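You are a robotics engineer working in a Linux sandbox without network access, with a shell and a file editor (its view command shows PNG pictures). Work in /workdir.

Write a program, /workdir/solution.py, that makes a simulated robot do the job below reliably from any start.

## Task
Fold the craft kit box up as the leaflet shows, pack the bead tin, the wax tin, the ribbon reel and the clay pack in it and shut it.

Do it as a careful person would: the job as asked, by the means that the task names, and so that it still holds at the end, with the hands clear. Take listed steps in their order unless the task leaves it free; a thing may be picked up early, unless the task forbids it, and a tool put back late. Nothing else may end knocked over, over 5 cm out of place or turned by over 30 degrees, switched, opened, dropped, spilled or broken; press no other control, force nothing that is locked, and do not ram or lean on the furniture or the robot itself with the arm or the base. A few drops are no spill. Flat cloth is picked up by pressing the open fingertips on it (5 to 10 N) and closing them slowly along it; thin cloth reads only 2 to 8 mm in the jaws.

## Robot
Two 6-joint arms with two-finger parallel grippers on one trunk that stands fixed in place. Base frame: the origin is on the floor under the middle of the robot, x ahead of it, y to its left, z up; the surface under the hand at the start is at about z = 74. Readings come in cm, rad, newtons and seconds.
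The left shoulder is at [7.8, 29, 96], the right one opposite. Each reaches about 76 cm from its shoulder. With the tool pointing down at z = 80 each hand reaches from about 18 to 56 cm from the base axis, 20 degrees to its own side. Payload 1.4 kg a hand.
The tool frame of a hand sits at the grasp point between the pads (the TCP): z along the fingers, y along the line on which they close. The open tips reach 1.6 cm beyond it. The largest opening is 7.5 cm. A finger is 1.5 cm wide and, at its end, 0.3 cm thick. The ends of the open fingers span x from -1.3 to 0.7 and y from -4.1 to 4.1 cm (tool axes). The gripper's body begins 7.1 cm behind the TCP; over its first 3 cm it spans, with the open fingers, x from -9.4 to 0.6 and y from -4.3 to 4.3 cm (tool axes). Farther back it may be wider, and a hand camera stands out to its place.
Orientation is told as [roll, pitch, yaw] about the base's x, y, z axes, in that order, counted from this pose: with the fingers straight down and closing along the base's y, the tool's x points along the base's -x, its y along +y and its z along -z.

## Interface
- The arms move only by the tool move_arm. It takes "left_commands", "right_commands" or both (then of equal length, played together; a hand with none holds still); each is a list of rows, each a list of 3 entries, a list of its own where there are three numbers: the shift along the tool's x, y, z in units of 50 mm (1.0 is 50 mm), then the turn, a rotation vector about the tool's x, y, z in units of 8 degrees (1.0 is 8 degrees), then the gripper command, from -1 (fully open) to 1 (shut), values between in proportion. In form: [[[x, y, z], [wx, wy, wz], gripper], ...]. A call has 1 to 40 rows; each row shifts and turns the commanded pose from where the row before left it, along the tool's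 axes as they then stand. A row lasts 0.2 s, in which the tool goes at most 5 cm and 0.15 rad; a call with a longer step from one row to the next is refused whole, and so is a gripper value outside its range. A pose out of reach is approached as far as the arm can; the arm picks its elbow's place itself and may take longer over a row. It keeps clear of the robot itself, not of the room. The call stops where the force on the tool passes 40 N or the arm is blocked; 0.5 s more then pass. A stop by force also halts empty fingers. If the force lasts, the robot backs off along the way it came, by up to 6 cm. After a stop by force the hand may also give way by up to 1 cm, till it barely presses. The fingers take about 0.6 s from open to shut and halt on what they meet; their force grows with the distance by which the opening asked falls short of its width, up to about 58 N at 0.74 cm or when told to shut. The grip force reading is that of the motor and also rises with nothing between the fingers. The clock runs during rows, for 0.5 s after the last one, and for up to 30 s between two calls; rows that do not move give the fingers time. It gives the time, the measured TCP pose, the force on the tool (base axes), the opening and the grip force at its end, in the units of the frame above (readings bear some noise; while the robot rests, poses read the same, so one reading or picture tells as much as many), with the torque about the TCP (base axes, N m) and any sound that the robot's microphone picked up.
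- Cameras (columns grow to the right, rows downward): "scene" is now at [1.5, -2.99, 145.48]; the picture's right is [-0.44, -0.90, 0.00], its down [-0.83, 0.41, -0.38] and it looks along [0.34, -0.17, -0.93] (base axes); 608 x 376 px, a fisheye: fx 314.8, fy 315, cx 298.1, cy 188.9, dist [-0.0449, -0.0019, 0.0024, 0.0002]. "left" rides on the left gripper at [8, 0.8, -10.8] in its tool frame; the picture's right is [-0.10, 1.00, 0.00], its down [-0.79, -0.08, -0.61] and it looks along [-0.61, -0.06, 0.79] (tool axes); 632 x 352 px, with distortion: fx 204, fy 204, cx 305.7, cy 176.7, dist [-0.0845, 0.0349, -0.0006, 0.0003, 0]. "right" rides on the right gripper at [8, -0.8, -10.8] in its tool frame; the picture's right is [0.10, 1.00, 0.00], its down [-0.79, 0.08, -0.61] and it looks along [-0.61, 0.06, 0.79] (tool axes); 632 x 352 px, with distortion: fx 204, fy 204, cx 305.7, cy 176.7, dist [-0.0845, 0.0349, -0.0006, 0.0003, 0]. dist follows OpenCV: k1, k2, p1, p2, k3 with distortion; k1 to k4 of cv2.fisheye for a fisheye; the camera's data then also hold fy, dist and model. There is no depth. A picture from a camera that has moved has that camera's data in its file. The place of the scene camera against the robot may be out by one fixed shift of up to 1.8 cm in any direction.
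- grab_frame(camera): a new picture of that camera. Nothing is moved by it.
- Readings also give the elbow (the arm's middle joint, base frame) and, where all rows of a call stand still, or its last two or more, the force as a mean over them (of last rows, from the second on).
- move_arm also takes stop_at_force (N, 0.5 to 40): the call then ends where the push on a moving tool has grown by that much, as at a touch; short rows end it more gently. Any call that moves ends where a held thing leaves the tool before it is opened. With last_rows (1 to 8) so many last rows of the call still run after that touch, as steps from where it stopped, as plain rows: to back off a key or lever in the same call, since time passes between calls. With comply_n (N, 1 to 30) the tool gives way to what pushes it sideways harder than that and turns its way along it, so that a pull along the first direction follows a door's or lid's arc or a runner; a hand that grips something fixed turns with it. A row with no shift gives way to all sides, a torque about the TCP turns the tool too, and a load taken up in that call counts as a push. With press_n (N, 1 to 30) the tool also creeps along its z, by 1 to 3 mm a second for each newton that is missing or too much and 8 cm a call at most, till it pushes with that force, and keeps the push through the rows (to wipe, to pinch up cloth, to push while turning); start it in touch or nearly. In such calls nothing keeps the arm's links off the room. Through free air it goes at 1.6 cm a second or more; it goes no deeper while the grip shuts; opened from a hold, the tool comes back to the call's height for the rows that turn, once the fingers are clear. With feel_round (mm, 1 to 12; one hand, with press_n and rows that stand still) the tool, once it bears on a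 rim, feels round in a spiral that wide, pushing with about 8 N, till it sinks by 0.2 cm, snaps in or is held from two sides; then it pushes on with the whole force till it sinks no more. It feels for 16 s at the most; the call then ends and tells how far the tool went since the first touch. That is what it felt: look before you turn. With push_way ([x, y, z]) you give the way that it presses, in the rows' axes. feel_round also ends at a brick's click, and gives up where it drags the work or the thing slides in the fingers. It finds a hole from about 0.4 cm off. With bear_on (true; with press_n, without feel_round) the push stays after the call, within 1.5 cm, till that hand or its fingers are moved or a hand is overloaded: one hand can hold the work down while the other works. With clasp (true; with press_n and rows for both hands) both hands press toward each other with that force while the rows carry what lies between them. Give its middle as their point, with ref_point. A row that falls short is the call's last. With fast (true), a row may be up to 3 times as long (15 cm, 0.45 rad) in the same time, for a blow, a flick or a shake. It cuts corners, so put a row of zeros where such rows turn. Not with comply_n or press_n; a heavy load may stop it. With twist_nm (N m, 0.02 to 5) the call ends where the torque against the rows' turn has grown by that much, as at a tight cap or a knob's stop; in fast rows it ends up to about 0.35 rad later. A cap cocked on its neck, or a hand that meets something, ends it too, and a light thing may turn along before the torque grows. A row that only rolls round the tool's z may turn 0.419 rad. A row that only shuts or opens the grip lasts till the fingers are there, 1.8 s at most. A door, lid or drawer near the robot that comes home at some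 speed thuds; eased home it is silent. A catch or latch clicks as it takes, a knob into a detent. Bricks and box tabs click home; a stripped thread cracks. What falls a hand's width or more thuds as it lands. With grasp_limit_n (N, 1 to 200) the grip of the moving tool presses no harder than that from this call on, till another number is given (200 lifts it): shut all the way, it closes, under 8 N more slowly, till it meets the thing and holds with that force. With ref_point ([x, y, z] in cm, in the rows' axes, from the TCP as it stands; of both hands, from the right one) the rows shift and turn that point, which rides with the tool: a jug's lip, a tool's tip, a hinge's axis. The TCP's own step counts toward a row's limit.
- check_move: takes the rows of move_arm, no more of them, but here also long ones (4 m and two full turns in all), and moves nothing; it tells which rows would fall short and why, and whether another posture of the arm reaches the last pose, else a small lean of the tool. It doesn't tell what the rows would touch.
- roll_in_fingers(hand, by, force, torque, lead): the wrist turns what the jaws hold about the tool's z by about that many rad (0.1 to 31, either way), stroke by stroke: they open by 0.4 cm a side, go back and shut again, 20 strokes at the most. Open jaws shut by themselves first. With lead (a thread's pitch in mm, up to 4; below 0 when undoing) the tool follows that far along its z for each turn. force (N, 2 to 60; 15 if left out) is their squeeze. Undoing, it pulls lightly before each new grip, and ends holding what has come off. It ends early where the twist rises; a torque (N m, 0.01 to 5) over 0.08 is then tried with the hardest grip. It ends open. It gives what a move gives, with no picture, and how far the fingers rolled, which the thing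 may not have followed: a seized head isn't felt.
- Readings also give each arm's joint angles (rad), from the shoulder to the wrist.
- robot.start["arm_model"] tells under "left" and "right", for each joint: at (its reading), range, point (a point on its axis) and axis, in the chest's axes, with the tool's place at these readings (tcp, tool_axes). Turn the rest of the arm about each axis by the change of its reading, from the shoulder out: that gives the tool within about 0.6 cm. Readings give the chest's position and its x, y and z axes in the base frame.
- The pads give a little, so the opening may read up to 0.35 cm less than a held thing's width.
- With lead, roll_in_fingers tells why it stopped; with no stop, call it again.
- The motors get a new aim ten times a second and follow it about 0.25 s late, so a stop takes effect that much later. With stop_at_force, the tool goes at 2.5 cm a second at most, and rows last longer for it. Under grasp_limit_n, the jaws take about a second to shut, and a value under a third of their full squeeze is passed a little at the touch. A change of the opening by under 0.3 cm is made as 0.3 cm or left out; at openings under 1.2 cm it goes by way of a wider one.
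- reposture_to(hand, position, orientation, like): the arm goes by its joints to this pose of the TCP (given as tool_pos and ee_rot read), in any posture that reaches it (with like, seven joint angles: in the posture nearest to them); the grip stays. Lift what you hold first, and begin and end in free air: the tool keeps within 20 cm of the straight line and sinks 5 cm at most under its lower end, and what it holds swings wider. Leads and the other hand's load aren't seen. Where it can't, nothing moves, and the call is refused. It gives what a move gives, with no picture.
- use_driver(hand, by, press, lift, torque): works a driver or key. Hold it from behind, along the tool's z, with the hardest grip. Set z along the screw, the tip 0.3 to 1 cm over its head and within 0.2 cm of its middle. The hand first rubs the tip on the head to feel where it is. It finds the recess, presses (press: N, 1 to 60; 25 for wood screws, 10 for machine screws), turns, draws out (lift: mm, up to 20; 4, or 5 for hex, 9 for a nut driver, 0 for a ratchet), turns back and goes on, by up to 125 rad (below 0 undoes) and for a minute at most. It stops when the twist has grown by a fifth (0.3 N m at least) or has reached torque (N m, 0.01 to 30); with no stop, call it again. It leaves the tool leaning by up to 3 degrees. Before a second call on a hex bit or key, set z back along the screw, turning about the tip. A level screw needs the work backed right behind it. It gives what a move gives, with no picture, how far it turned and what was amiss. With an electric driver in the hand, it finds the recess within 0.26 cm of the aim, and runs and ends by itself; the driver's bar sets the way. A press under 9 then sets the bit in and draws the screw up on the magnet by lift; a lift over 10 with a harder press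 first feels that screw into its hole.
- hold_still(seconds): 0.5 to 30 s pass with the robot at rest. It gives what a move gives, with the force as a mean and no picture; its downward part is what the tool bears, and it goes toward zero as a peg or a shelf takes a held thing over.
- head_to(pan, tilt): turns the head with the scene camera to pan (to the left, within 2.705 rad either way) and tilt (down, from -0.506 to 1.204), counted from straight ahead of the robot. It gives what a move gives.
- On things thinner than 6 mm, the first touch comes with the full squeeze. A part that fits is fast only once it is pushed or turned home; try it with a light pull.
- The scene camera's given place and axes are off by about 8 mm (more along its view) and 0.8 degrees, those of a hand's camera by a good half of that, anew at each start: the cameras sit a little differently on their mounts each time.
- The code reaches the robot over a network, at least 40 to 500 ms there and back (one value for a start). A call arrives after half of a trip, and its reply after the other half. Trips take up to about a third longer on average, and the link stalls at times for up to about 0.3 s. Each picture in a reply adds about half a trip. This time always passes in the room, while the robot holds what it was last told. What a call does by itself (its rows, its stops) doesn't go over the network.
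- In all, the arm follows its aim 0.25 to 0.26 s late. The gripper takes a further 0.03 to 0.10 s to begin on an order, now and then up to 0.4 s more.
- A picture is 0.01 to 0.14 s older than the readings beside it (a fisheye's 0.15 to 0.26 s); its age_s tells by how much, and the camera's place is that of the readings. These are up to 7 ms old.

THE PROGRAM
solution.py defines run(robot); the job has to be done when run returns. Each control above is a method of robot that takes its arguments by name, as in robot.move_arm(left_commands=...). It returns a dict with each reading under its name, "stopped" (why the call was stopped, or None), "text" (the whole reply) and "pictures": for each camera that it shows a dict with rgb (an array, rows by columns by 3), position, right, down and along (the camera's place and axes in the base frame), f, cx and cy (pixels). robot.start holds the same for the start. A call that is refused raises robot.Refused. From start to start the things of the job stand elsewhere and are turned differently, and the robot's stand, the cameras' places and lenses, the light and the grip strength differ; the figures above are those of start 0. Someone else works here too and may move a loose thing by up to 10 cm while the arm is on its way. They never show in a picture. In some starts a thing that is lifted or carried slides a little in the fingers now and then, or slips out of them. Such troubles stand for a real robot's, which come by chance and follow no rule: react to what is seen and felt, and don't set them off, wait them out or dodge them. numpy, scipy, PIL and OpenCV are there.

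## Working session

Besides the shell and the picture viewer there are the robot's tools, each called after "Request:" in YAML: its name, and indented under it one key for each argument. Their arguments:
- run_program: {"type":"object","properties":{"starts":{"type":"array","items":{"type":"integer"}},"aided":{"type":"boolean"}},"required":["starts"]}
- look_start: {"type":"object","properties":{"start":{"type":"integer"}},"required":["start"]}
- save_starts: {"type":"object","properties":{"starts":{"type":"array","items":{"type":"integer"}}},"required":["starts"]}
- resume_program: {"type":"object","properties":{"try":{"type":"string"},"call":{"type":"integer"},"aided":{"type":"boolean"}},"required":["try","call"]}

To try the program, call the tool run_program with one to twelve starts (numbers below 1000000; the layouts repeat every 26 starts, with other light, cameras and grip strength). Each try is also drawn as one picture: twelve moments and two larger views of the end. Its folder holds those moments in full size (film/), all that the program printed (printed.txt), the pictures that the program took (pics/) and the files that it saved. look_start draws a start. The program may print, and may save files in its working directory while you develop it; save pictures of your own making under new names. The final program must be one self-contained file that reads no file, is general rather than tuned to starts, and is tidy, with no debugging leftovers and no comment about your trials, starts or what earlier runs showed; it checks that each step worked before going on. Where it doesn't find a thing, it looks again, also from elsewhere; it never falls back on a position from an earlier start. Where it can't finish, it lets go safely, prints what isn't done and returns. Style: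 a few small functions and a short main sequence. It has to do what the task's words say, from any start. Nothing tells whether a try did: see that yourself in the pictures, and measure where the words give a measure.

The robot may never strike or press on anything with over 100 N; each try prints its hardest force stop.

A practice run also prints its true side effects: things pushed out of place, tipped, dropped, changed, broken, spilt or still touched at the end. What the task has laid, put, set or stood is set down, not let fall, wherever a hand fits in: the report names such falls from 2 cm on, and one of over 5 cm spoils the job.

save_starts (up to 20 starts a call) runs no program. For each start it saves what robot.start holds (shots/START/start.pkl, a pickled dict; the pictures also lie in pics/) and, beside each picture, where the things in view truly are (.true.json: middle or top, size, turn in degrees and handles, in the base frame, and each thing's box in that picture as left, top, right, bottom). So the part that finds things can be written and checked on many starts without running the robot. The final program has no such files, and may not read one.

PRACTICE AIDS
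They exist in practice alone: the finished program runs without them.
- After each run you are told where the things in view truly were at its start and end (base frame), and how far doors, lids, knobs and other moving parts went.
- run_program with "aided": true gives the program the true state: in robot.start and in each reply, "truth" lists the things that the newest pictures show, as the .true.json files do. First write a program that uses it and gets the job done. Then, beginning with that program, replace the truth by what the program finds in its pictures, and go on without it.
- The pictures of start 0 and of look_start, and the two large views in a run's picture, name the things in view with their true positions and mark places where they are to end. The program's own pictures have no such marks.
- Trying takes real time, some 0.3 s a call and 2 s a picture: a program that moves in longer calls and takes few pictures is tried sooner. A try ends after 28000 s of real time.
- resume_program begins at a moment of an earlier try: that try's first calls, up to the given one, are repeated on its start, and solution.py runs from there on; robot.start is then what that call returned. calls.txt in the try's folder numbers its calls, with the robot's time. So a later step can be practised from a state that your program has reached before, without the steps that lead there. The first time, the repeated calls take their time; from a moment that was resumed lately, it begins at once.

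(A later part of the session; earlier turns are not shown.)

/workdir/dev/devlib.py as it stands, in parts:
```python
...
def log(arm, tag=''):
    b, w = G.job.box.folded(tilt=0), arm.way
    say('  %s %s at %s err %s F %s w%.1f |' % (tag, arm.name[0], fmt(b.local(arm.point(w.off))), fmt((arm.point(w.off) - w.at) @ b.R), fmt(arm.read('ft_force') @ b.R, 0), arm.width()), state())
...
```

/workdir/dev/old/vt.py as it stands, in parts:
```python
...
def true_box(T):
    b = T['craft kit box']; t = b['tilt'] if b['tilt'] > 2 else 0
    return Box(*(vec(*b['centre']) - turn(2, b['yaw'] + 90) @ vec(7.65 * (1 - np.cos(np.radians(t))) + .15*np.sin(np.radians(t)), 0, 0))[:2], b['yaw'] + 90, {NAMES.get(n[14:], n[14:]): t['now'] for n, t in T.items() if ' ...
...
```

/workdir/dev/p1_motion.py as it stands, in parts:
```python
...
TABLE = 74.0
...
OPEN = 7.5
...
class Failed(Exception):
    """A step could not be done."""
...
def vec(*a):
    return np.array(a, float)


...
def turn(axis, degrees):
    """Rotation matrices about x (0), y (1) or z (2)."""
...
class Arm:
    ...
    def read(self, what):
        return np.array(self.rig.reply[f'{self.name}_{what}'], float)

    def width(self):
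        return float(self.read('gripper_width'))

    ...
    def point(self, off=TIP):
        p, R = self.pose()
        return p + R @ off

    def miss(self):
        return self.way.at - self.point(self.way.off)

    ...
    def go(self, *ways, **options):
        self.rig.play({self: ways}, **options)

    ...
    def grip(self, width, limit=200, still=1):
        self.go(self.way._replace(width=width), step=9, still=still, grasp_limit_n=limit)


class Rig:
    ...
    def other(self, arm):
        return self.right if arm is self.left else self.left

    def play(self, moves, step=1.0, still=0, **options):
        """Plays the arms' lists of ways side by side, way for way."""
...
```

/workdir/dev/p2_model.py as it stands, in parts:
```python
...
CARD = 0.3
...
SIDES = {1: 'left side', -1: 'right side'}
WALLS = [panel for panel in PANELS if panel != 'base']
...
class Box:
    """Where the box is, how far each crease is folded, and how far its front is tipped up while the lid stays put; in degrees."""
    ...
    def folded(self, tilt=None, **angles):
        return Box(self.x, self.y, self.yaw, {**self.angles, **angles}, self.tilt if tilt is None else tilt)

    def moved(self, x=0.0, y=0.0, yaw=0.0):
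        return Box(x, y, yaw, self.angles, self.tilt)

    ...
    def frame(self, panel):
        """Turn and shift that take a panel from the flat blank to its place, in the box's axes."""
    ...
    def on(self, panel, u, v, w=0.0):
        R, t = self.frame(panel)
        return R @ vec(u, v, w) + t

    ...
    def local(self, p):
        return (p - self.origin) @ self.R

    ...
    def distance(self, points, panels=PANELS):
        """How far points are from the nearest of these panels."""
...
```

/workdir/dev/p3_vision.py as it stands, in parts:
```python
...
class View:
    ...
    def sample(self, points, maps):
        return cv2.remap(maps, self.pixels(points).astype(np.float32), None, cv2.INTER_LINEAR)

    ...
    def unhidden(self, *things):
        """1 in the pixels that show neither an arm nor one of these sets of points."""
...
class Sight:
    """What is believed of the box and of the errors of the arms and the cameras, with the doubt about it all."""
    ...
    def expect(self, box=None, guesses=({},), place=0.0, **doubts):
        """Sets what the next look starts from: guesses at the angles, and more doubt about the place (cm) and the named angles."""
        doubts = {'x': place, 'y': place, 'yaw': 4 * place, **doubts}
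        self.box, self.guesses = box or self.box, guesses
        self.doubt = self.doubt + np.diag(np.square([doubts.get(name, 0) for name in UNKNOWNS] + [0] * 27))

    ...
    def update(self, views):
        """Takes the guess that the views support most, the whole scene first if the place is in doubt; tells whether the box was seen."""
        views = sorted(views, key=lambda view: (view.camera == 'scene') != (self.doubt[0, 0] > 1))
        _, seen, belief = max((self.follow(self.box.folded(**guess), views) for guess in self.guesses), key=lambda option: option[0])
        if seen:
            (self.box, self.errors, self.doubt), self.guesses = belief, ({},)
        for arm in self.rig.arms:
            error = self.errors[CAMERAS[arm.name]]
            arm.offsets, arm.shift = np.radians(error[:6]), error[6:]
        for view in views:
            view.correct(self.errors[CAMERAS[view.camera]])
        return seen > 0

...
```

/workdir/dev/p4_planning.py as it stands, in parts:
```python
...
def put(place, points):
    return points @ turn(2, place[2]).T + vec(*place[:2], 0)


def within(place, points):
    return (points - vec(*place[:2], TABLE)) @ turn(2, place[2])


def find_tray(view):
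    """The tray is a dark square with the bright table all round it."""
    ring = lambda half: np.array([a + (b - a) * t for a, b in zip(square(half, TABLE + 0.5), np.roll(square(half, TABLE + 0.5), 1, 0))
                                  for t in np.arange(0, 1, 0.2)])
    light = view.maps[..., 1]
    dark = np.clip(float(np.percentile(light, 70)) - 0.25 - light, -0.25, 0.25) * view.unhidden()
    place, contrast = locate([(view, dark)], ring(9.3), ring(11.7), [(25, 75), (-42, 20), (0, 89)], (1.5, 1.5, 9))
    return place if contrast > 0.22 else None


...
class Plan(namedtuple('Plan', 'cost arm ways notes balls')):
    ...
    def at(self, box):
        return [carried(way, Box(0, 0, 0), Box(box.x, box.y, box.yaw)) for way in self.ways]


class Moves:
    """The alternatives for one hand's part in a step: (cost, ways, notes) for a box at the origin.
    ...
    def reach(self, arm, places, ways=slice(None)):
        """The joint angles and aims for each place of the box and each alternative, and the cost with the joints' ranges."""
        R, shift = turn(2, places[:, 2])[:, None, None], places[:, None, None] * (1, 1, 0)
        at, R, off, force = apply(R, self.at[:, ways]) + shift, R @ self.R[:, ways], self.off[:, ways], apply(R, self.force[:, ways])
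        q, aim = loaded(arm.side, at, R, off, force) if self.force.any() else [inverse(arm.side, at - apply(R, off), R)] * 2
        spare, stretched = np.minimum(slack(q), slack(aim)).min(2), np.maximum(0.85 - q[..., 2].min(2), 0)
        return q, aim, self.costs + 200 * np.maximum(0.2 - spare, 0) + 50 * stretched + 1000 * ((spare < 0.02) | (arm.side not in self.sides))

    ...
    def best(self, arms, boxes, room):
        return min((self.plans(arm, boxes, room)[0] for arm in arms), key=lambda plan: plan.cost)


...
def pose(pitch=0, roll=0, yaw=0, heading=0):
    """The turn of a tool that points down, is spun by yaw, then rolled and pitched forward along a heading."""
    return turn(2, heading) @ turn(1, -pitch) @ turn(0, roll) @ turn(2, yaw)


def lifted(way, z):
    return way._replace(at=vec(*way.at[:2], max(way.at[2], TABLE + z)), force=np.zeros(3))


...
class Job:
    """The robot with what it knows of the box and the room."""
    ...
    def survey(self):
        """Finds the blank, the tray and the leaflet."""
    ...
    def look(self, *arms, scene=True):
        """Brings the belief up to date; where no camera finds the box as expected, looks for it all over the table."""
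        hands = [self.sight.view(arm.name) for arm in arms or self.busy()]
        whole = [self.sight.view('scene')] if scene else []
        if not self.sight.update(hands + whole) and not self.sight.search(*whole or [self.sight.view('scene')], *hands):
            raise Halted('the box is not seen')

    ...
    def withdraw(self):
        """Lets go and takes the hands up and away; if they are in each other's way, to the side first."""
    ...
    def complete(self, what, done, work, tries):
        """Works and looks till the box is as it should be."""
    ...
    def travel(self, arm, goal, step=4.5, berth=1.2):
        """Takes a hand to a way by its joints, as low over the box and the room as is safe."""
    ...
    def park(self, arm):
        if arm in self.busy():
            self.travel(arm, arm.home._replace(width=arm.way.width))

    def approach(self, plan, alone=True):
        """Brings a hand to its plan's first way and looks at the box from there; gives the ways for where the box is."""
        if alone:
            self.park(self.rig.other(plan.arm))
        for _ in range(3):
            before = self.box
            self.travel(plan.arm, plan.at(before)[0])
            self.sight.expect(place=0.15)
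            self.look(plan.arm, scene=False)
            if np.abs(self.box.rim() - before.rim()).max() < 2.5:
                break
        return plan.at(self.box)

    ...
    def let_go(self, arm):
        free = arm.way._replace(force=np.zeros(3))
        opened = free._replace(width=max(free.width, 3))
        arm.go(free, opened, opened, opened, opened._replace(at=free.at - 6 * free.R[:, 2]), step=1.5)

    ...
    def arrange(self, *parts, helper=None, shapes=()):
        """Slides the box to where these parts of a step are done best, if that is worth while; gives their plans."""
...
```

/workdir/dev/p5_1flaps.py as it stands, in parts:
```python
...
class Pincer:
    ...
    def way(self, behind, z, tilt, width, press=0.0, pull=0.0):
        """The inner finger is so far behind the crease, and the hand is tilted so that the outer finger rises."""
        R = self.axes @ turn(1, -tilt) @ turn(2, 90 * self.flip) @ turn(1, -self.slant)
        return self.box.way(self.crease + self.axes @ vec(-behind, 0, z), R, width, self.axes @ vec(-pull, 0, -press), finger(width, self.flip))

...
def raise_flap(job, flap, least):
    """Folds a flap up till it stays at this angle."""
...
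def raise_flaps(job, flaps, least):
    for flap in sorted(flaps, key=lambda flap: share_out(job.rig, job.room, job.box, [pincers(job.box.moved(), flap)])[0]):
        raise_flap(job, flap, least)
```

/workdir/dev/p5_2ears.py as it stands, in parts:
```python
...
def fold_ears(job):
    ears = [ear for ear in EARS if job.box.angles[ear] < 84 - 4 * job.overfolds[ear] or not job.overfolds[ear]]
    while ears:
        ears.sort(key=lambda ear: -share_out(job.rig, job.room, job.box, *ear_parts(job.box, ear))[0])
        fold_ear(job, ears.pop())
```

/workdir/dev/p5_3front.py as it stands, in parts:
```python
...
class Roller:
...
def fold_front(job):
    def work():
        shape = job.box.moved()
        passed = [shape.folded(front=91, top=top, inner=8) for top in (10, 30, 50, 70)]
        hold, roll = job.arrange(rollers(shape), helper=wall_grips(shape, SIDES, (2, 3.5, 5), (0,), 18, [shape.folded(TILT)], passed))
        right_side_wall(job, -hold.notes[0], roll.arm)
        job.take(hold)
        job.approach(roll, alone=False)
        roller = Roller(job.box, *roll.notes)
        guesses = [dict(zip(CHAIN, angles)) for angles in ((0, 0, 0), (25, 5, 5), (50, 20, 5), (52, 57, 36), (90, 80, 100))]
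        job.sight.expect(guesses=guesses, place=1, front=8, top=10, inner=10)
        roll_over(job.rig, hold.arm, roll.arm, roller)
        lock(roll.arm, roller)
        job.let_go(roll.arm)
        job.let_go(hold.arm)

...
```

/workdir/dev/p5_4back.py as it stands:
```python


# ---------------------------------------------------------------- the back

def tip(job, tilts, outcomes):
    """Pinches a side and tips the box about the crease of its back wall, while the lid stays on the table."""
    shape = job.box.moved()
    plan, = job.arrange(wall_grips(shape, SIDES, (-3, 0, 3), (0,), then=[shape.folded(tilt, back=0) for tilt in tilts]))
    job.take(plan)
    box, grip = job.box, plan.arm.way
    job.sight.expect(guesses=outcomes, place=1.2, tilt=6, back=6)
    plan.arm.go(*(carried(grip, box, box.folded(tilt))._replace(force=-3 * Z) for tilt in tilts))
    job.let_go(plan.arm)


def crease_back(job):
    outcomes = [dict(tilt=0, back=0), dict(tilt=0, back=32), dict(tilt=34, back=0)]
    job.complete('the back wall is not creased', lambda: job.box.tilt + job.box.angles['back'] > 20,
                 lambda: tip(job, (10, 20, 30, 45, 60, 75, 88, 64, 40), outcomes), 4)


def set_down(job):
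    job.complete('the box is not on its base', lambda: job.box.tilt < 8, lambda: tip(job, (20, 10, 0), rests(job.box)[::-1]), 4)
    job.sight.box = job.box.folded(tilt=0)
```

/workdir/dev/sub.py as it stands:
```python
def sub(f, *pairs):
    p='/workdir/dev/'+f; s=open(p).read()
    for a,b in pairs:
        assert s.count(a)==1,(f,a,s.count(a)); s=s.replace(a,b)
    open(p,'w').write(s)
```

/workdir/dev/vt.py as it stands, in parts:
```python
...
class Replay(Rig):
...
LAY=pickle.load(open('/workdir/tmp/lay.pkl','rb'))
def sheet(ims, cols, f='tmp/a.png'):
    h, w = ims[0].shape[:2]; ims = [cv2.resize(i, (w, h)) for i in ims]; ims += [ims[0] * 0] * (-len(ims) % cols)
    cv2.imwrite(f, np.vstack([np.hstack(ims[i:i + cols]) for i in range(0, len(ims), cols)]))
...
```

```bash
cd /workdir; cat tmp/t.py; echo ------; cat tmp/e.py | head -30; python3 - <<'EOF'
import pickle
L=pickle.load(open('/workdir/tmp/lay.pkl','rb'))
import numpy as np
for st in range(26):
    T=L[st]; t=T['supplies tray']
    print(st,'tray',np.round(t['centre'][:2]),round(t['yaw']), *['%s(%.0f,%.0f|%.0f,%.0f)'%(n[:4],*T[n]['centre'][:2],np.hypot(T[n]['centre'][0]-6,T[n]['centre'][1]+30),np.hypot(T[n]['centre'][0]-6,T[n]['centre'][1]-30)) for n in ('bead tin','wax tin','ribbon reel','clay pack') if n in T], 'clay yaw', round(T['clay pack']['yaw']-t['yaw'])%180)
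print(L[0]['clay pack'], L[0].keys())
EOF
```

```text
exec(open('dev/vt.py').read())
np.set_printoptions(precision=2)
N=('bead tin','wax tin','ribbon reel','clay pack'); D={}
ring=lambda r:turn(2,np.arange(0,360,20))[...,0]*r
for st in range(26):
    T=LAY[st]; t=T['supplies tray']; r=Replay(start(st)); g=Sight(r)
    for c in ('scene','right'):
        v=g.view(c); L=np.log(cv2.GaussianBlur(v.rgb,(0,0),.7)+10).astype(np.float32)
        pl=vec(*t['centre'][:2],t['yaw']); P=put(pl,np.array([(a,b,74.4) for a in (-8,-4,0,4,8) for b in (-8,0,8)])); ok=v.clear(P)&(v.sample(P[None],v.rgb)[0].sum(-1)>0)
        if ok.sum()<8: continue
        w=np.median(v.sample(P[None],L)[0][ok],0)
        def f(P):
            if not v.clear(P).all(): return None
            x=np.median(v.sample(P[None],L)[0],0)-w; return vec(x[0]-x[1],x[1]-x[2],x.mean()) if v.sample(P[None],v.rgb).min()>0 else None
        for n in N:
            p=vec(*T[n]['centre'][:2],76.2); best=None
            for d in product((-1,-.5,0,.5,1),repeat=2):
                a,b=f(p+vec(*d,0)+ring(1.5)),f(p+vec(*d,0)+ring(3.2))
                if a is not None and b is not None:
                    s=np.abs(v.sample((p+vec(*d,0)+ring(1.5))[None],L)[0]-w).mean()
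                    if best is None or s>best[0]: best=(s,a)
            if best: D.setdefault(n,[]).append((*best[1],st,c=='scene'))
        for n,P in (('card',true_box(T).world(ring(4))),('table',put(pl,ring(17))+74*Z)):
            a=f(P[v.clear(P)]) if v.clear(P).sum()>5 else None
            if a is not None: D.setdefault(n,[]).append((*a,st,c=='scene'))
for n,x in D.items():
    x=np.array(x); m=np.median(x[:,:3],0); o=np.argsort(-np.abs(x[:,:2]-m[:2]).max(1))[:3]; print(n,len(x),m,'p5',np.percentile(x[:,:3],5,0),'p95',np.percentile(x[:,:3],95,0),*x[o])
------
exec(open('dev/sub.py').read())
sub('p4_planning.py',
('''    """The alternatives for one hand's part in a step: (cost, ways, notes) for a box at the origin."""

    def __init__(self, options, avoid=None, tray=True):
''','''    """The alternatives for one hand's part in a step: (cost, ways, notes) for a box at the origin.

    avoid tells how far points are from what the hand must not touch; abreast ways are played along with the other hand's."""

    def __init__(self, options, avoid=None, tray=True, sides=(1, -1), abreast=False):
'''),
("self.costs, self.tray = costs + 15 * np.maximum(1.5 - low, 0), tray", "self.costs, self.tray, self.sides, self.abreast = costs + 15 * np.maximum(1.5 - low, 0), tray, sides, abreast"),
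('''    def reach(self, arm, places, ways=slice(None)):''','''    def shun(self, plan):
        """Makes the alternatives dearer that turn the hand much as this one does."""
        self.costs += 12 * (np.sum(self.R[:, 1] * plan.ways[1].R, (1, 2)) > 2.2)

    def reach(self, arm, places, ways=slice(None)):'''),
('''        spare = np.minimum(slack(q), slack(aim)).min(2)
        return q, aim, self.costs + 300 * np.maximum(0.2 - spare, 0) + 1000 * (spare < 0.03)
''','''        spare, stretched = np.minimum(slack(q), slack(aim)).min(2), np.maximum(0.85 - q[..., 2].min(2), 0)
        return q, aim, self.costs + 200 * np.maximum(0.2 - spare, 0) + 50 * stretched + 1000 * ((spare < 0.02) | (arm.side not in self.sides))
'''),
('''            crowded = lambda plan: plan._replace(cost=plan.cost + 15 * max(2.5 - apart(plan.balls, aid.balls[:, -1:]), 0))
''','''            beside = aid.balls if helper and helper.abreast else aid.balls[:, -1:]
            crowded = lambda plan: plan._replace(cost=plan.cost + 15 * max(2.5 - apart(plan.balls, beside), 0))
'''),
('''def wall_grips(box, sides, spots=(-2, 2), rolls=(5,), push=0, then=()):
    options = [(abs(pitch) / 10 + abs(roll - 5) / 5, wall_grip(box, s, u, pitch, flip, roll, push, then), s)
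               for s, u, flip, pitch, roll in product(sides, spots, (0, 180), range(-45, 46, 15), rolls)]
    return Moves(options, lambda balls: box.distance(balls, [panel for panel in WALLS if 'side' not in panel and box.angles[panel] > 30] + ['base']))
0 tray [ 53. -16.] 171 bead(58,-12|55,67) wax (49,-11|47,59) ribb(56,-22|51,72) clay(47,-20|42,65) clay yaw 0
1 tray [59. -0.] 36 bead(58,-7|57,64) wax (66,-2|66,68) ribb(52,0|55,55) clay(60,6|65,59) clay yaw 0
2 tray [ 48. -27.] -105 bead(44,-21|39,64) wax (42,-30|36,70) ribb(54,-24|48,72) clay(51,-33|45,77) clay yaw 0
3 tray [ 61. -10.] 92 bead(66,-15|62,75) wax (66,-5|65,69) ribb(56,-15|52,67) clay(56,-5|56,61) clay yaw 0
4 tray [37. -9.] 161 bead(44,-6|45,52) wax (34,-2|40,43) ribb(40,-15|38,56) clay(31,-12|31,49) clay yaw 0
5 tray [ 48. -18.] 68 bead(50,-24|44,70) wax (54,-16|50,66) ribb(41,-21|36,62) clay(45,-12|43,57) clay yaw 0
6 tray [62. -1.] -63 bead(55,1|58,57) wax (60,-7|58,65) ribb(64,6|68,63) clay(68,-3|68,70) clay yaw 0
7 tray [ 48. -19.] -149 bead(50,-12|47,61) wax (42,-17|38,59) ribb(55,-20|50,70) clay(47,-25|41,69) clay yaw 0
8 tray [ 54. -20.] 142 bead(61,-19|56,73) wax (53,-13|50,64) ribb(55,-26|49,75) clay(48,-20|43,65) clay yaw 0
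9 tray [ 39. -13.] -148 bead(40,-6|42,50) wax (32,-11|32,49) ribb(46,-14|42,59) clay(37,-19|33,58) clay yaw 0
10 tray [ 41. -16.] -98 bead(37,-10|37,51) wax (36,-20|32,58) ribb(47,-12|45,58) clay(46,-21|40,65) clay yaw 0
11 tray [ 37. -12.] 3 bead(32,-17|29,54) wax (42,-17|38,59) ribb(32,-8|34,46) clay(41,-7|42,51) clay yaw 0
12 tray [ 34. -20.] -38 bead(28,-21|24,55) wax (35,-27|30,64) ribb(34,-13|32,51) clay(41,-19|37,60) clay yaw 0
13 tray [ 48. -22.] -39 bead(41,-23|36,63) wax (49,-29|43,73) ribb(47,-15|44,61) clay(55,-21|49,71) clay yaw 0
14 tray [62. -1.] -122 bead(61,5|65,60) wax (56,-3|56,59) ribb(69,0|70,69) clay(64,-8|62,69) clay yaw 0
15 tray [62. -6.] -44 bead(55,-6|55,61) wax (62,-12|59,70) ribb(62,1|64,63) clay(69,-6|68,72) clay yaw 0
16 tray [ 47. -20.] 140 bead(54,-19|49,69) wax (46,-13|44,59) ribb(48,-27|42,70) clay(40,-21|35,61) clay yaw 0
17 tray [ 47. -27.] 83 bead(51,-32|45,77) wax (52,-23|47,70) ribb(42,-31|36,71) clay(43,-22|38,63) clay yaw 0
18 tray [ 40. -14.] 89 bead(45,-19|40,62) wax (45,-9|44,55) ribb(35,-19|31,57) clay(35,-9|36,49) clay yaw 0
19 tray [ 54. -11.] -31 bead(48,-12|45,59) wax (56,-17|51,69) ribb(52,-4|53,58) clay(61,-9|59,67) clay yaw 0
20 tray [65. -1.] -17 bead(59,-4|59,63) wax (68,-7|66,72) ribb(62,5|66,61) clay(71,2|72,71) clay yaw 0
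21 tray [57. -4.] -137 bead(58,2|61,58) wax (50,-4|52,56) ribb(64,-5|63,68) clay(57,-11|54,65) clay yaw 0
22 tray [ 48. -22.] -50 bead(42,-22|36,63) wax (48,-29|42,72) ribb(49,-16|45,63) clay(55,-23|49,72) clay yaw 0
23 tray [ 38. -16.] -74 bead(32,-12|31,50) wax (35,-22|30,59) ribb(41,-10|41,53) clay(44,-19|39,62) clay yaw 0
24 tray [ 41. -15.] 173 bead(46,-11|44,57) wax (36,-10|36,50) ribb(45,-20|40,64) clay(35,-19|31,57) clay yaw 0
25 tray [ 38. -13.] 115 bead(44,-15|41,59) wax (40,-7|41,50) ribb(35,-20|31,58) clay(31,-11|32,48) clay yaw 0
{'name': 'clay pack', 'centre': [47.0, -20.1, 75.3], 'size': [5.6, 3.8, 1.8], 'yaw': 171.0, 'tilt': 0, 'foot_top_z': [74.4, 76.2], 'box': [125, 170, 156, 196]} dict_keys(['craft kit box', 'bead tin', 'craft kit box inside', 'wax tin', 'ribbon reel', 'clay pack', 'craft kit box front wall', 'craft kit box wall top', 'craft kit box right front ear', 'craft kit box inner wall', 'craft kit box right side', 'supplies tray', 'craft kit box left front ear', 'craft kit box left side', 'craft kit box back wall', 'craft kit box right back ear'])
```

```bash
cd /workdir; cat > tmp/e1.py <<'EOF'
exec(open('/workdir/dev/sub.py').read())
sub('p3_vision.py', ("""            (self.box, self.errors, self.doubt), self.guesses = belief, ({},)
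""", """            (box, self.errors, self.doubt), self.guesses = belief, ({},)
            self.box = box.folded(tilt=0) if box.tilt < box.angles['back'] + 8 else box.folded(back=0)
"""))
sub('p4_planning.py', ("def find_tray(view):", "def find_tray(view, ranges=((25, 75), (-42, 20), (0, 89))):"),
    ("[(25, 75), (-42, 20), (0, 89)], (1.5, 1.5, 9))", "ranges, (1.5, 1.5, 9))"),
    ("def approach(self, plan, alone=True):", "def approach(self, plan, alone=True, berth=1.2):"),
    ("self.travel(plan.arm, plan.at(before)[0])", "self.travel(plan.arm, plan.at(before)[0], berth=berth)"))
sub('p5_3front.py', ("""    def work():
        shape = job.box.moved()
""", """    def work():
        if job.box.angles['front'] < 25:
            fold_ears(job)
        shape = job.box.moved()
"""))
sub('p5_4back.py', ("    job.sight.box = job.box.folded(tilt=0)\n", ""))
EOF
python3 tmp/e1.py
cat > dev/p5_5pack.py <<'EOF'


# ---------------------------------------------------------------- packing

# A supply's hue beside the tray's grey (log of red over green and of green over blue), its length and width, and the grip it bears.
Supply = namedtuple('Supply', 'name hue length width grip')
SUPPLIES = [Supply('bead tin', (0, 0), 4.8, 4.8, 9), Supply('wax tin', (0.18, 0.52), 4.2, 4.2, 9),
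            Supply('ribbon reel', (0.42, -0.07), 5, 5, 9), Supply('clay pack', (0.43, 0.34), 5.6, 3.8, 5)]
SLOTS = [(3.5, 3.4), (3.5, -3.4), (-2.6, 3.4), (-2.6, -3.4)]
CELL, DRAW = 0.2, 3.7


def grid(half):
    return np.dstack(np.meshgrid(*[np.arange(-half, half + CELL / 2, CELL)] * 2, 0)[:3])


def stencil(supply, yaw):
    """Weights that add up the supply's outline and take off a band round it."""
    u, v, _ = np.moveaxis(np.abs(grid(4.4) @ turn(2, yaw)), -1, 0)
    out = np.hypot(u, v) - supply.width / 2 if supply.length == supply.width else np.maximum(u - supply.length / 2, v - supply.width / 2)
    inside, band = (out < -0.1) & (out > -1.5), (out > 0.1) & (out < 1.1)
    return (inside / inside.sum() - band / band.sum()).astype(np.float32)


def find_supply(view, grey, supply, around, span):
    """How clearly a supply shows near a place, and a frame that lies where and as it does."""
    points = grid(span + 4) + vec(around.x, around.y, TABLE + 1.7)
    red, green, blue = np.moveaxis(np.log(view.sample(points, cv2.GaussianBlur(view.rgb, (0, 0), 0.7)) + 10) - grey, -1, 0)
    tolerance = 0.3 if any(supply.hue) else np.minimum(0.08 + (red + green + blue) / 6, 0.35)
    like = np.maximum(tolerance - np.hypot(red - green - supply.hue[0], green - blue - supply.hue[1]), 0) * view.sample(points, view.unhidden())
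    like = cv2.morphologyEx(like.astype(np.float32), cv2.MORPH_TOPHAT, cv2.getStructuringElement(cv2.MORPH_ELLIPSE, (37, 37)))
    yaws = range(0, 180 if supply.length > supply.width else 1, 10)
    scores = np.array([cv2.filter2D(like, -1, stencil(supply, yaw)) for yaw in yaws]) * (np.linalg.norm(grid(span + 4), axis=-1) < span)
    turned, *cell = np.unravel_index(scores.argmax(), scores.shape)
    return scores.max(), Box(*points[tuple(cell)][:2], yaws[turned])


def beside(points, spots):
    """How far points are from supplies that lie at these spots."""
    return np.min([np.maximum(np.hypot(points[..., 0] - x, points[..., 1] - y) - 2.5, points[..., 2] - TABLE - 2.2) for x, y in [(0, 999), *spots]], 0)


def astride(u, v, z, pitch, heading, width, push=0):
    """Jaws round a supply that lies at u, v, their ends so far over its ground."""
    x = np.interp(pitch, (-30, 0, 45), (-1.3, -0.5, 0.7))
    low = max((corner - x) * np.sin(np.radians(pitch)) for corner in (-1.3, 0.7))
    return Box(0, 0, 0).way(vec(u, v, z + low + 0.35), pose(pitch, heading=heading), width, (0, 0, -push), vec(x, 0, 1.6))


def pickings(supply, avoid):
    """From a place with a good view down to a supply, and up again."""
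    options, oblong = [], supply.length > supply.width
    for heading, pitch in product(range(0, 360, 15), (-25, -12, 0, 10, 20, 30, 38, 45)):
        askew, endwise = oblong * abs((heading + 45) % 90 - 45), oblong and 45 < heading % 180 < 135
        if askew <= 15 * (not endwise):
            ahead = -max(pitch - 10, 0) / 4 * turn(2, heading)[:2, 0]
            ways = [astride(*ahead, 9, min(pitch, 10), heading, OPEN)] + [astride(0, 0, z, pitch, heading, OPEN, push) for z, push in ((4, 0), (0, 2.5), (5, 0))]
            options.append((abs(pitch - 10) / 4 + askew + 12 * endwise, ways, (pitch, supply.length if endwise else supply.width)))
    return Moves(options, avoid, tray=False)


def layings(box, supply, pick, free):
    """From above the box down to a free slot, and up again; the hand is pitched much as it was when it took the supply."""
    (held, size), options = pick.notes, []
    for slot, heading, pitch in product(free, range(0, 360, 30 if supply.length == supply.width else 90), held + np.arange(-24, 17, 8)):
        steps = (8, 0, 0), (0, 0, 3), (0, size + 0.8, 1), (8, size + 0.8, 0)
        options.append((abs(pitch - held) ** 2 / 30, [astride(*slot, z, pitch, heading, width, push) for z, width, push in steps], slot))
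    return Moves(options, lambda balls: np.minimum(box.distance(balls, WALLS), beside(balls, set(SLOTS) - set(free))), sides=(pick.arm.side,))


def tray_hooks(heading):
    """Shut fingers inside the tray's rim draw it against this heading."""
    rim = 9.8 / np.abs(turn(2, heading)[:2, 0]).max()
    steps = (2, 9, 0, 0), (2, 0, 0, 3), (0, 0, 1.5, 3), (-DRAW, 0, 3, 3), (1 - DRAW, 1, 0, 0), (1 - DRAW, 6, 0, 0)
    return Moves([(pitch / 4, [astride(*(inside - rim) * turn(2, heading)[:2, 0], z, pitch, heading, 0)._replace(force=turn(2, heading) @ vec(-pull, 0, -push))
                               for inside, z, pull, push in steps], None) for pitch in (15, 25, 35)], tray=False)


class Packer:
    """Takes the supplies into the box one by one."""

    def __init__(self, job):
        self.job, self.rig, self.greys, self.free, self.drawn = job, job.rig, {}, list(SLOTS), False
        self.spots = dict.fromkeys(SUPPLIES, Box(*job.room.tray))

    def sighted(self, view, supply, span):
        """Looks for a supply round where it was; tells whether it is there."""
        floor = put(self.job.room.tray, np.array(list(product((-8, -4, 0, 4, 8), (-8.5, 0, 8.5), [TABLE + 0.4]))))
        colours = view.sample(floor[None], view.rgb)[0][view.sample(floor[None], view.unhidden(self.job.box.rim()))[0] > 0.9]
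        if len(colours) >= 6:
            self.greys[view.camera] = np.log(np.median(colours, 0) + 10)
        grey = self.greys.get(view.camera, self.greys.get('scene'))
        score, spot = find_supply(view, grey, supply, self.spots[supply], span) if grey is not None else (0, None)
        if score > 0.09:
            self.spots[supply] = spot
        return score > 0.09

    def seek(self, supplies):
        """Finds supplies with one camera after the other, ever farther from where they were."""
        for arm in self.rig.arms:
            self.job.park(arm)
        for span, camera in product((10, 18, 32), ('scene', 'right', 'left')):
            view = self.job.sight.view(camera)
            if not (supplies := [supply for supply in supplies if not self.sighted(view, supply, span)]):
                return
        raise Failed(f'the {supplies[0].name} was not found')

    def plan_pick(self, supply):
        spot, box = self.spots[supply], self.job.box
        others = [(other.x, other.y) for other in self.spots.values() if other is not spot] + [box.world((*slot, 0))[:2] for slot in set(SLOTS) - set(self.free)]
        world = lambda balls: spot.world(balls - TABLE * Z)
        moves = pickings(supply, lambda balls: np.minimum(box.distance(world(balls), WALLS), beside(world(balls), others)))
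        plans = [moves.plans(arm, [spot], self.job.room)[0] for arm in self.rig.arms]
        return min(plans, key=lambda plan: plan.cost)

    def draw_tray(self, spot):
        """Draws the tray a little nearer, to bring its far corner within reach."""
        room, self.drawn = self.job.room, True
        arm = min(self.rig.arms, key=lambda arm: np.hypot(spot.x - 6, spot.y - 30 * arm.side))
        heading = np.degrees(np.arctan2(spot.y - 30 * arm.side, spot.x - 6))
        plan = tray_hooks(heading - room.tray[2]).best([arm], [Box(*room.tray)], room)
        self.job.park(self.rig.other(arm))
        self.job.travel(arm, plan.at(Box(*room.tray))[0]._replace(width=OPEN))
        if (tray := find_tray(self.job.sight.view(arm.name), room.tray[:, None] + np.outer((3, 3, 9), (-1, 1)))) is not None:
            room.tray = tray
        arm.go(*plan.at(Box(*room.tray)), step=0.8)
        room.tray = room.tray - DRAW * turn(2, heading)[:, 0]

    def pick_up(self, supply, plan):
        """Tells whether the jaws hold the supply."""
        arm, before = plan.arm, self.spots[supply]
        self.job.park(self.rig.other(arm))
        self.job.travel(arm, plan.at(before)[0])
        if not self.sighted(self.job.sight.view(arm.name), supply, 5):
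            return False
        spot = self.spots[supply]
        turned = (spot.yaw - before.yaw + 90) % 180 - 90
        if np.hypot(spot.x - before.x, spot.y - before.y) > 3 or abs(turned) > 25:
            return self.pick_up(supply, self.plan_pick(supply)) and False
        _, above, down, up = plan.at(Box(spot.x, spot.y, before.yaw + turned))
        arm.go(above, down, step=1.3)
        arm.grip(0, supply.grip, still=4)
        if abs(arm.width() - plan.notes[1]) > 0.7:
            self.job.let_go(arm)
            return False
        arm.go(up._replace(width=0), step=1.3)
        return True
EOF
```

```text
(no output)
```

```bash
cd /workdir; python3 - <<'EOF'
s=open('dev/p5_5pack.py').read()
s=s[:s.index("    def plan_pick(self, supply):")]
s+='''    def plan_pick(self, supply):
        spot, box = self.spots[supply], self.job.box
        others = [(other.x, other.y) for other in self.spots.values() if other is not spot]
        others += [box.world((*slot, 0))[:2] for slot in SLOTS if slot not in self.free]
        world = lambda balls: spot.world(balls - TABLE * Z)
        moves = pickings(supply, lambda balls: np.minimum(box.distance(world(balls), WALLS), beside(world(balls), others)))
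        return moves.best(self.rig.arms, [spot], self.job.room)

    def draw_tray(self, spot):
        """Draws the tray a little nearer, to bring its far corner within reach."""
        room, self.drawn = self.job.room, True
        arm = min(self.rig.arms, key=lambda arm: np.hypot(spot.x - 6, spot.y - 30 * arm.side))
        heading = np.degrees(np.arctan2(spot.y - 30 * arm.side, spot.x - 6))
        plan = tray_hooks(heading - room.tray[2]).best([arm], [Box(*room.tray)], room)
        self.job.park(self.rig.other(arm))
        self.job.travel(arm, plan.at(Box(*room.tray))[0]._replace(width=OPEN))
        if (tray := find_tray(self.job.sight.view(arm.name), room.tray[:, None] + np.outer((3, 3, 9), (-1, 1)))) is not None:
            room.tray = tray
        arm.go(*plan.at(Box(*room.tray)), step=0.8)
        room.tray = room.tray - DRAW * turn(2, heading)[:, 0]

    def pick_up(self, supply, plan):
        """Looks from close by and takes a supply; gives the ways that led to it, or None if it has moved or is missed."""
        arm, before = plan.arm, self.spots[supply]
        self.job.park(self.rig.other(arm))
        self.job.travel(arm, plan.at(before)[0])
        if not self.sighted(self.job.sight.view(arm.name), supply, 3):
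            return None
        spot = self.spots[supply]
        turned = (spot.yaw - before.yaw + 90) % 180 - 90
        if abs(turned) > 30:
            return None
        _, *ways = plan.at(Box(spot.x, spot.y, before.yaw + turned))
        arm.go(*ways[:2], step=1.3)
        if not self.holds(arm, supply, plan.notes[1]):
            return self.job.let_go(arm)
        return ways

    def holds(self, arm, supply, size):
        arm.grip(0, supply.grip, still=4)
        return abs(arm.width() - size) < 0.8

    def lay_down(self, supply, plan, size, source):
        """Tells whether the supply has got into its slot; if it cannot, it is put back."""
        arm = plan.arm
        for attempt in range(3):
            with suppress(Halted):
                arm.go(lifted(arm.way._replace(width=0), 5), step=1.3)
                _, down, opened, up = self.job.approach(plan, berth=3.5)
                arm.go(down, step=1.2)
                if arm.miss()[2] > -1.2 - 0.4 * attempt and arm.width() > size - 0.8:
                    arm.go(opened, step=9, still=2)
                    arm.go(up, step=1.5)
                    return True
            if not self.holds(arm, supply, size):
                self.spots[supply] = Box(*arm.point()[:2], 0)
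                return False
        self.job.travel(arm, source[0]._replace(width=0), berth=3.5)
        arm.go(source[1]._replace(width=0), source[1], source[2])
        return False

    def pack(self, supply):
        for _ in range(8):
            try:
                pick, inside = self.plan_pick(supply), self.job.box.local(self.spots[supply].origin)[:2]
                if pick.cost > 60 and np.abs(inside).max() < 7:
                    return self.free.remove(min(self.free, key=lambda slot: np.linalg.norm(inside - slot)))
                if pick.cost > 30 and not self.drawn and np.abs(within(self.job.room.tray, self.spots[supply].origin)).max() < 10:
                    self.draw_tray(self.spots[supply])
                elif pick.cost > 500:
                    raise Failed(f'the {supply.name} is out of reach')
                else:
                    lay, = self.job.arrange(layings(self.job.box.moved(), supply, pick, self.free))
                    if (source := self.pick_up(supply, pick)) and self.lay_down(supply, lay, pick.notes[1], source):
                        return self.free.remove(lay.notes)
            except Halted:
                self.job.withdraw()
            self.seek(self.spots)
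        raise Failed(f'the {supply.name} is not packed')


def pack_supplies(job):
    packer = Packer(job)
    packer.seek(SUPPLIES)
    while packer.spots:
        supply = min(packer.spots, key=lambda supply: packer.plan_pick(supply).cost)
        packer.pack(supply)
        del packer.spots[supply]
'''
open('dev/p5_5pack.py','w').write(s)
EOF
cat > dev/p5_6shut.py <<'EOF'


# ---------------------------------------------------------------- shutting the lid

# The creases of the back and of the lid, how far from its crease the lid is pushed (beyond 14: by its edge), and how hard.
SWING = [(45, 0, 15, 0.3), (60, 1, 15, 0.5), (75, 3, 15, 0.8), (88, 6, 15, 1), (90, 18, 11.5, 1.5), (90, 32, 9, 2), (90, 45, 7, 2.5), (90, 58, 7, 3)]
# The creases of the lid and of the tuck, and the pushes on them.
TUCK_IN = [(58, 42, 3, 0), (58, 52, 3, 1.5), (58, 68, 3, 3), (59, 85, 3.5, 4.5), (61, 104, 4, 5), (66, 106, 4, 5), (72, 106, 5, 5),
           (77, 106, 12, 5), (83, 106, 16, 4)]


def swing(box):
    """The rows of SWING from where the lid stands."""
    back, lid = box.angles['back'], box.angles['lid']
    rows = [(max(row[0], back), max(row[1], min(lid, 58)), *row[2:]) for row in SWING if sum(row[:2]) > min(back + lid + 5, 140)]
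    return [(back, lid, rows[0][2], 0)] + rows


def lid_push(box, back, lid, r, push, pitches):
    """The flat backs of the open fingers, or their ends, push the lid."""
    shape, R = box.folded(back=back, lid=lid), pose(np.interp(back + lid, (45, 100), pitches))
    at = shape.on('lid', 12.45 + min(r, 14.3), 0, -CARD / 2)
    at += R[:, 0] * max((shape.on('tuck', 30.8, 0) - at) @ R[:, 0], 0) * (r > 14)
    return box.way(at, R, 7, shape.frame('lid')[0] @ vec(0, 0, push), vec(0.7, 0, 1.6 - 2.4 * (r > 14)))


def lid_pushes(box):
    options, rows = [], swing(box) + [(90, lid, 7, push) for lid, _, push, _ in TUCK_IN[:1] * 2 + TUCK_IN] + [(90, 90, 7, 16)]
    for first, last in product(range(-10, 31, 10), (0, -12, 12)):
        ways = [lid_push(box, *row, (first, last)) for row in rows]
        start = ways[0]._replace(at=ways[0].at + vec(2.5, 0, 0))
        options.append((abs(first) * 0.3 + abs(last) * 0.5, [start._replace(at=start.at + 8 * Z), start] + ways, (first, last)))
    return Moves(options)


def tuck_guides(box):
    """Shut fingers keep the box from sliding while the lid swings up, and then steer the tuck in behind the front wall."""
    edges = [(box.folded(back=90, lid=lid, tuck=tuck).on('tuck', 30.8, 0, -CARD / 2), push) for lid, tuck, _, push in TUCK_IN]
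    aside = (-12, edges[0][0][2] - 1.6, 22, 0)
    steps = [(-11, 11, 22, 0), (-10, 3.6, 35, 0)] + [(-8.2, 3.6, 35, 0)] * len(swing(box)) + [(-12, 4, 35, 0), aside]
    steps += [(min(u - 0.3, -5.7), max(z - 1.6, 5.4), 22, push) for (u, _, z), push in edges] + [aside]
    return Moves([(abs(slant) / 5, [box.way(vec(u, 0, z), turn(1, -lean) @ turn(0, slant) @ turn(2, 90 * flip), 0, (push, 0, 0))
                                    for u, z, lean, push in steps], (flip, slant)) for flip, slant in product((1, -1), range(-30, 31, 10))], abreast=True)


def shut_lid(job):
    def work():
        shape, tucking = job.box.moved(), len(TUCK_IN) + 1
        guide, push = job.arrange(lid_pushes(shape), helper=tuck_guides(shape))
        guide.arm.go(*job.approach(guide)[1:3], grasp_limit_n=200)
        push.arm.go(*job.approach(push, alone=False)[1:-tucking])
        job.sight.expect(job.box.folded(back=90, lid=58), place=0.6, back=4, lid=8, tuck=8)
        job.look(guide.arm, push.arm)
        guiding, pushing = guide.at(job.box), push.at(job.box)
        job.sight.expect(guesses=[dict(back=58, lid=48, tuck=60), dict(back=90, lid=75, tuck=100), dict(back=90, lid=89, tuck=92)],
                         place=0.6, back=5, lid=6, tuck=6)
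        guide.arm.go(*guiding[-tucking - 2:-tucking])
        job.rig.play({guide.arm: guiding[-tucking:-1], push.arm: pushing[-tucking:-1]}, step=0.7)
        guide.arm.go(guiding[-2]._replace(force=np.zeros(3)), guiding[-1])
        push.arm.go(pushing[-1], still=3)
        push.arm.go(lifted(pushing[-1], 0), lifted(pushing[-1], 16))
        for arm in job.rig.arms:
            job.park(arm)

    job.complete('the lid is not shut', lambda: job.box.angles['back'] + job.box.angles['lid'] > 173, work, 5)
EOF
cat > dev/p6_main.py <<'EOF'


def run(robot):
    job = Job(robot)
    try:
        job.survey()
        raise_flaps(job, SIDES.values(), 86)
        fold_ears(job)
        fold_front(job)
        crease_back(job)
        raise_flaps(job, ('left wing', 'right wing'), 90)
        raise_flap(job, 'tuck', 38)
        set_down(job)
        pack_supplies(job)
        shut_lid(job)
    except (Failed, Halted) as trouble:
        print(f'The job is not done: {trouble}; the steps after that were left out.')
        if job.room:
            job.withdraw()
EOF
cat > tmp/t.py <<'EOF'
exec(open('dev/vt.py').read())
np.set_printoptions(precision=2)
D={}
for st in range(26):
    T=LAY[st]; t=T['supplies tray']; r=Replay(start(st)); job=type('J',(),{})(); job.rig=r; job.sight=Sight(r); job.box=true_box(T); job.room=type('R',(),dict(tray=vec(*t['centre'][:2],t['yaw'])))
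    p=Packer(job); line=[]
    for c in ('scene','right'):
        v=job.sight.view(c)
        for s in SUPPLIES:
            p.spots[s]=Box(*job.room.tray); t0=time.time(); p.sighted(v,s,10)
            if c not in p.greys: continue
            true=vec(*T[s.name]['centre']); vis=v.sample((true+turn(2,np.arange(0,360,45))[...,0]*2.4)[None],v.unhidden()).mean()
            sc,sp=find_supply(v,p.greys[c],s,Box(*job.room.tray),10); sc2,sp2=find_supply(v,p.greys[c],s,Box(*job.room.tray),32)
            e=np.hypot(*(sp.origin-true)[:2]); e2=np.hypot(*(sp2.origin-true)[:2])
            line.append('%s%s v%.1f %.2f e%.1f%s%s'%(c[0],s.name[0],vis,sc,e,' y%d'%((sp.yaw-T[s.name]['yaw']+90)%180-90) if s.length>s.width else '', ' WIDE %.2f %s'%(sc2,sp2.origin[:2].round()) if e2>e+1 and sc2>.05 else ''))
    print(st,' | '.join(line))
EOF
time python3 tmp/t.py
```

```text
0 sb v0.5 0.02 e3.2 | sw v1.0 0.12 e2.8 | sr v0.0 0.02 e12.5 | sc v0.6 0.03 e2.7 y9 | rb v1.0 0.25 e1.0 | rw v1.0 0.21 e0.6 | rr v0.6 0.08 e1.4 | rc v0.8 0.15 e0.7 y9
1 sb v0.6 0.19 e0.6 | sw v1.0 0.18 e0.5 | sr v1.0 0.13 e0.4 | sc v1.0 0.15 e0.5 y4 | rb v1.0 0.26 e2.6 | rw v0.5 0.08 e2.7 | rr v0.6 0.04 e1.4 WIDE 0.05 [55. 30.] | rc v0.3 0.00 e7.6 y-26
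2 sb v1.0 0.23 e1.8 | sw v1.0 0.22 e1.5 | sr v1.0 0.15 e2.0 | sc v1.0 0.18 e1.7 y-5
3 sb v1.0 0.22 e1.7 | sw v1.0 0.20 e1.5 | sr v0.5 0.08 e1.6 | sc v1.0 0.18 e1.4 y-2 | rb v0.5 0.13 e1.6 | rw v0.6 0.11 e1.9 | rr v1.0 0.12 e1.6 | rc v0.7 0.14 e1.6 y68
4 sb v0.5 0.07 e6.5 | sw v1.0 0.12 e0.3 | sr v0.0 0.00 e10.9 WIDE 0.06 [61.  9.] | sc v1.0 0.15 e0.4 y-1 | rb v1.0 0.16 e2.0 | rw v1.0 0.21 e1.9 | rr v0.9 0.09 e1.3 | rc v1.0 0.08 e2.8 y89
5 sb v0.3 0.04 e12.3 WIDE 0.07 [ 60. -47.] | sw v0.8 0.14 e1.9 | sr v1.0 0.07 e2.1 | sc v1.0 0.11 e1.9 y2 | rb v0.7 0.26 e2.2 | rw v1.0 0.19 e2.5 | rr v1.0 0.10 e1.5 | rc v0.8 0.11 e0.6 y-88
6 sb v1.0 0.24 e1.3 | sw v0.4 0.03 e1.4 | sr v1.0 0.15 e1.5 | sc v1.0 0.17 e1.1 y3 | rb v0.5 0.13 e1.9 | rw v1.0 0.17 e1.5 | rr v0.2 0.03 e3.7 WIDE 0.06 [49. 18.] | rc v0.0 0.00 e8.2 y-17
7 sb v1.0 0.23 e3.0 | sw v1.0 0.21 e2.6 | sr v1.0 0.13 e3.0 | sc v1.0 0.18 e2.4 y-1 | rb v0.1 0.06 e5.5 | rw v1.0 0.20 e1.2 | rr v1.0 0.09 e1.7 | rc v1.0 0.18 e0.9 y-1
8 sb v0.9 0.25 e0.9 | sw v1.0 0.20 e1.4 | sr v0.0 0.00 e12.8 WIDE 0.10 [63. -1.] | sc v0.7 0.18 e1.3 y8 | rb v0.2 0.05 e7.6 WIDE 0.06 [ 42. -19.] | rw v0.4 0.00 e14.8 | rr v0.9 0.10 e2.1 WIDE 0.10 [53.  5.] | rc v1.0 0.12 e3.0 y78
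9 sb v1.0 0.24 e1.4 | sw v1.0 0.23 e1.5 | sr v1.0 0.15 e1.6 | sc v1.0 0.19 e1.6 y-2 | rb v1.0 0.21 e3.5 | rw v1.0 0.20 e3.4 | rr v1.0 0.11 e2.9 | rc v1.0 0.19 e2.6 y8
10 sb v1.0 0.12 e2.3 WIDE 0.12 [40. 11.] | sw v1.0 0.23 e2.1 | sr v1.0 0.14 e1.9 | sc v1.0 0.18 e2.2 y-2 | rb v1.0 0.23 e1.9 | rw v1.0 0.22 e1.4 | rr v1.0 0.09 e1.8 | rc v0.7 0.16 e1.0 y-12
11 sb v1.0 0.02 e7.1 | sw v0.6 0.09 e7.1 | sr v1.0 0.04 e2.6 | sc v1.0 0.00 e26.6 y-3 | rb v1.0 0.25 e1.1 | rw v1.0 0.21 e1.6 | rr v1.0 0.10 e1.1 WIDE 0.10 [23. 11.] | rc v1.0 0.18 e1.6 y-3
12 sb v1.0 0.19 e1.5 | sw v0.9 0.17 e1.6 | sr v1.0 0.13 e1.7 | sc v0.9 0.17 e1.7 y-2 | rb v1.0 0.21 e1.5 | rw v1.0 0.23 e1.5 | rr v1.0 0.12 e1.3 | rc v1.0 0.19 e1.5 y-2
13 sb v1.0 0.24 e1.6 | sw v1.0 0.22 e1.6 | sr v1.0 0.14 e1.7 | sc v1.0 0.20 e1.7 y-1 | rb v1.0 0.21 e3.0 | rw v0.0 0.01 e16.1 | rr v1.0 0.13 e3.5 | rc v0.0 0.00 e5.6 y39
14 sb v0.8 0.17 e2.7 | sw v1.0 0.19 e2.0 | sr v1.0 0.09 e2.2 | sc v1.0 0.09 e2.8 y-68 | rb v0.0 0.01 e8.8 | rw v0.7 0.21 e1.2 | rr v0.3 0.05 e3.8 WIDE 0.09 [41. -7.] | rc v0.9 0.13 e1.2 y12
15 sb v1.0 0.24 e1.3 | sw v1.0 0.22 e1.0 | sr v1.0 0.14 e1.5 | sc v1.0 0.19 e1.1 y-6 | rb v1.0 0.25 e2.7 | rw v1.0 0.14 e1.9 | rr v1.0 0.12 e2.9 | rc v1.0 0.08 e1.9 y64
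16 sb v1.0 0.24 e1.3 | sw v1.0 0.23 e1.1 | sr v1.0 0.12 e1.3 | sc v1.0 0.20 e1.1 y0 | rb v0.0 0.04 e14.3 WIDE 0.08 [ 64. -35.] | rw v1.0 0.20 e2.4 | rr v0.0 0.01 e16.6 | rc v1.0 0.17 e2.2 y0
17 sb v0.4 0.08 e3.1 | sw v1.0 0.19 e0.4 | sr v1.0 0.11 e0.2 | sc v1.0 0.17 e0.3 y-3 | rb v0.4 0.09 e0.7 | rw v1.0 0.18 e0.7 | rr v1.0 0.09 e0.4 WIDE 0.10 [32. -2.] | rc v1.0 0.16 e0.4 y-3
18 sb v1.0 0.14 e2.2 | sw v1.0 0.20 e1.8 | sr v1.0 0.12 e2.0 | sc v1.0 0.11 e1.9 y1 | rb v1.0 0.07 e4.1 WIDE 0.14 [ 64. -35.] | rw v1.0 0.18 e5.9 | rr v1.0 0.06 e3.4 WIDE 0.10 [ 34. -23.] | rc v1.0 0.16 e5.5 y1
19 sb v1.0 0.06 e3.9 WIDE 0.09 [55.  6.] | sw v1.0 0.13 e3.6 | sr v1.0 0.04 e3.9 | sc v1.0 0.05 e3.1 y11 | rb v1.0 0.15 e3.3 | rw v0.0 0.00 e5.1 | rr v1.0 0.10 e5.2 | rc v0.5 0.08 e4.6 y-89
20 sb v1.0 0.26 e1.6 | sw v0.0 0.01 e9.7 | sr v1.0 0.12 e1.7 | sc v1.0 0.19 e1.7 y7
21 sb v1.0 0.24 e2.6 | sw v1.0 0.21 e2.1 | sr v1.0 0.14 e3.0 | sc v0.0 0.03 e4.7 y57 | rb v0.3 0.05 e3.9 WIDE 0.08 [30.  2.] | rw v1.0 0.19 e0.7 | rr v0.5 0.08 e1.3 | rc v1.0 0.14 e0.6 y-3
22 sb v1.0 0.26 e1.0 | sw v0.6 0.14 e1.4 | sr v1.0 0.11 e1.2 | sc v0.9 0.16 e0.7 y0 | rb v1.0 0.26 e1.0 | rw v0.6 0.13 e2.4 | rr v0.6 0.08 e1.3 | rc v1.0 0.18 e2.0 y-10
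23 sb v1.0 0.20 e0.5 | sw v1.0 0.23 e0.3 | sr v1.0 0.16 e0.5 | sc v1.0 0.18 e0.5 y4 | rb v1.0 0.21 e4.1 | rw v1.0 0.21 e3.6 | rr v1.0 0.12 e4.5 | rc v0.6 0.01 e7.0 y-46
24 sb v1.0 0.26 e1.6 | sw v1.0 0.23 e1.4 | sr v1.0 0.11 e1.6 | sc v1.0 0.18 e1.5 y-3 | rb v1.0 0.20 e3.2 | rw v1.0 0.11 e2.4 | rr v0.6 0.05 e1.1 | rc v1.0 0.08 e1.8 y-3
25 sb v0.2 0.04 e13.9 | sw v0.8 0.19 e1.4 | sr v0.0 0.00 e10.5 WIDE 0.08 [56. 11.] | sc v1.0 0.17 e1.3 y5 | rb v0.9 0.25 e1.0 | rw v1.0 0.20 e1.2 | rr v1.0 0.08 e0.5 | rc v1.0 0.14 e0.7 y5
real	0m24.677s
user	0m24.204s
sys	0m0.565s
```

```bash
cd /workdir; cat > tmp/t2.py <<'EOF'
exec(open('dev/vt.py').read())
ims=[]
for st,c in ((11,'scene'),(19,'scene'),(18,'right'),(3,'right'),(4,'right'),(5,'right'),(8,'right'),(24,'right'),(23,'right'),(14,'scene'),(15,'right'),(19,'right')):
    T=LAY[st]; t=T['supplies tray']; r=Replay(start(st)); v=Sight(r).view(c)
    P=grid(16)+vec(*t['centre'][:2],75.7); im=v.sample(P,v.rgb)*(.5+.5*v.sample(P,v.unhidden()))[...,None]
    im=cv2.resize(im[...,::-1].astype(np.uint8),None,fx=1.6,fy=1.6); cv2.putText(im,'%d %s'%(st,c),(5,20),0,.6,(0,255,0),2); ims.append(im)
sheet(ims,4)
EOF
python3 tmp/t2.py
```

```text
(no output)
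```

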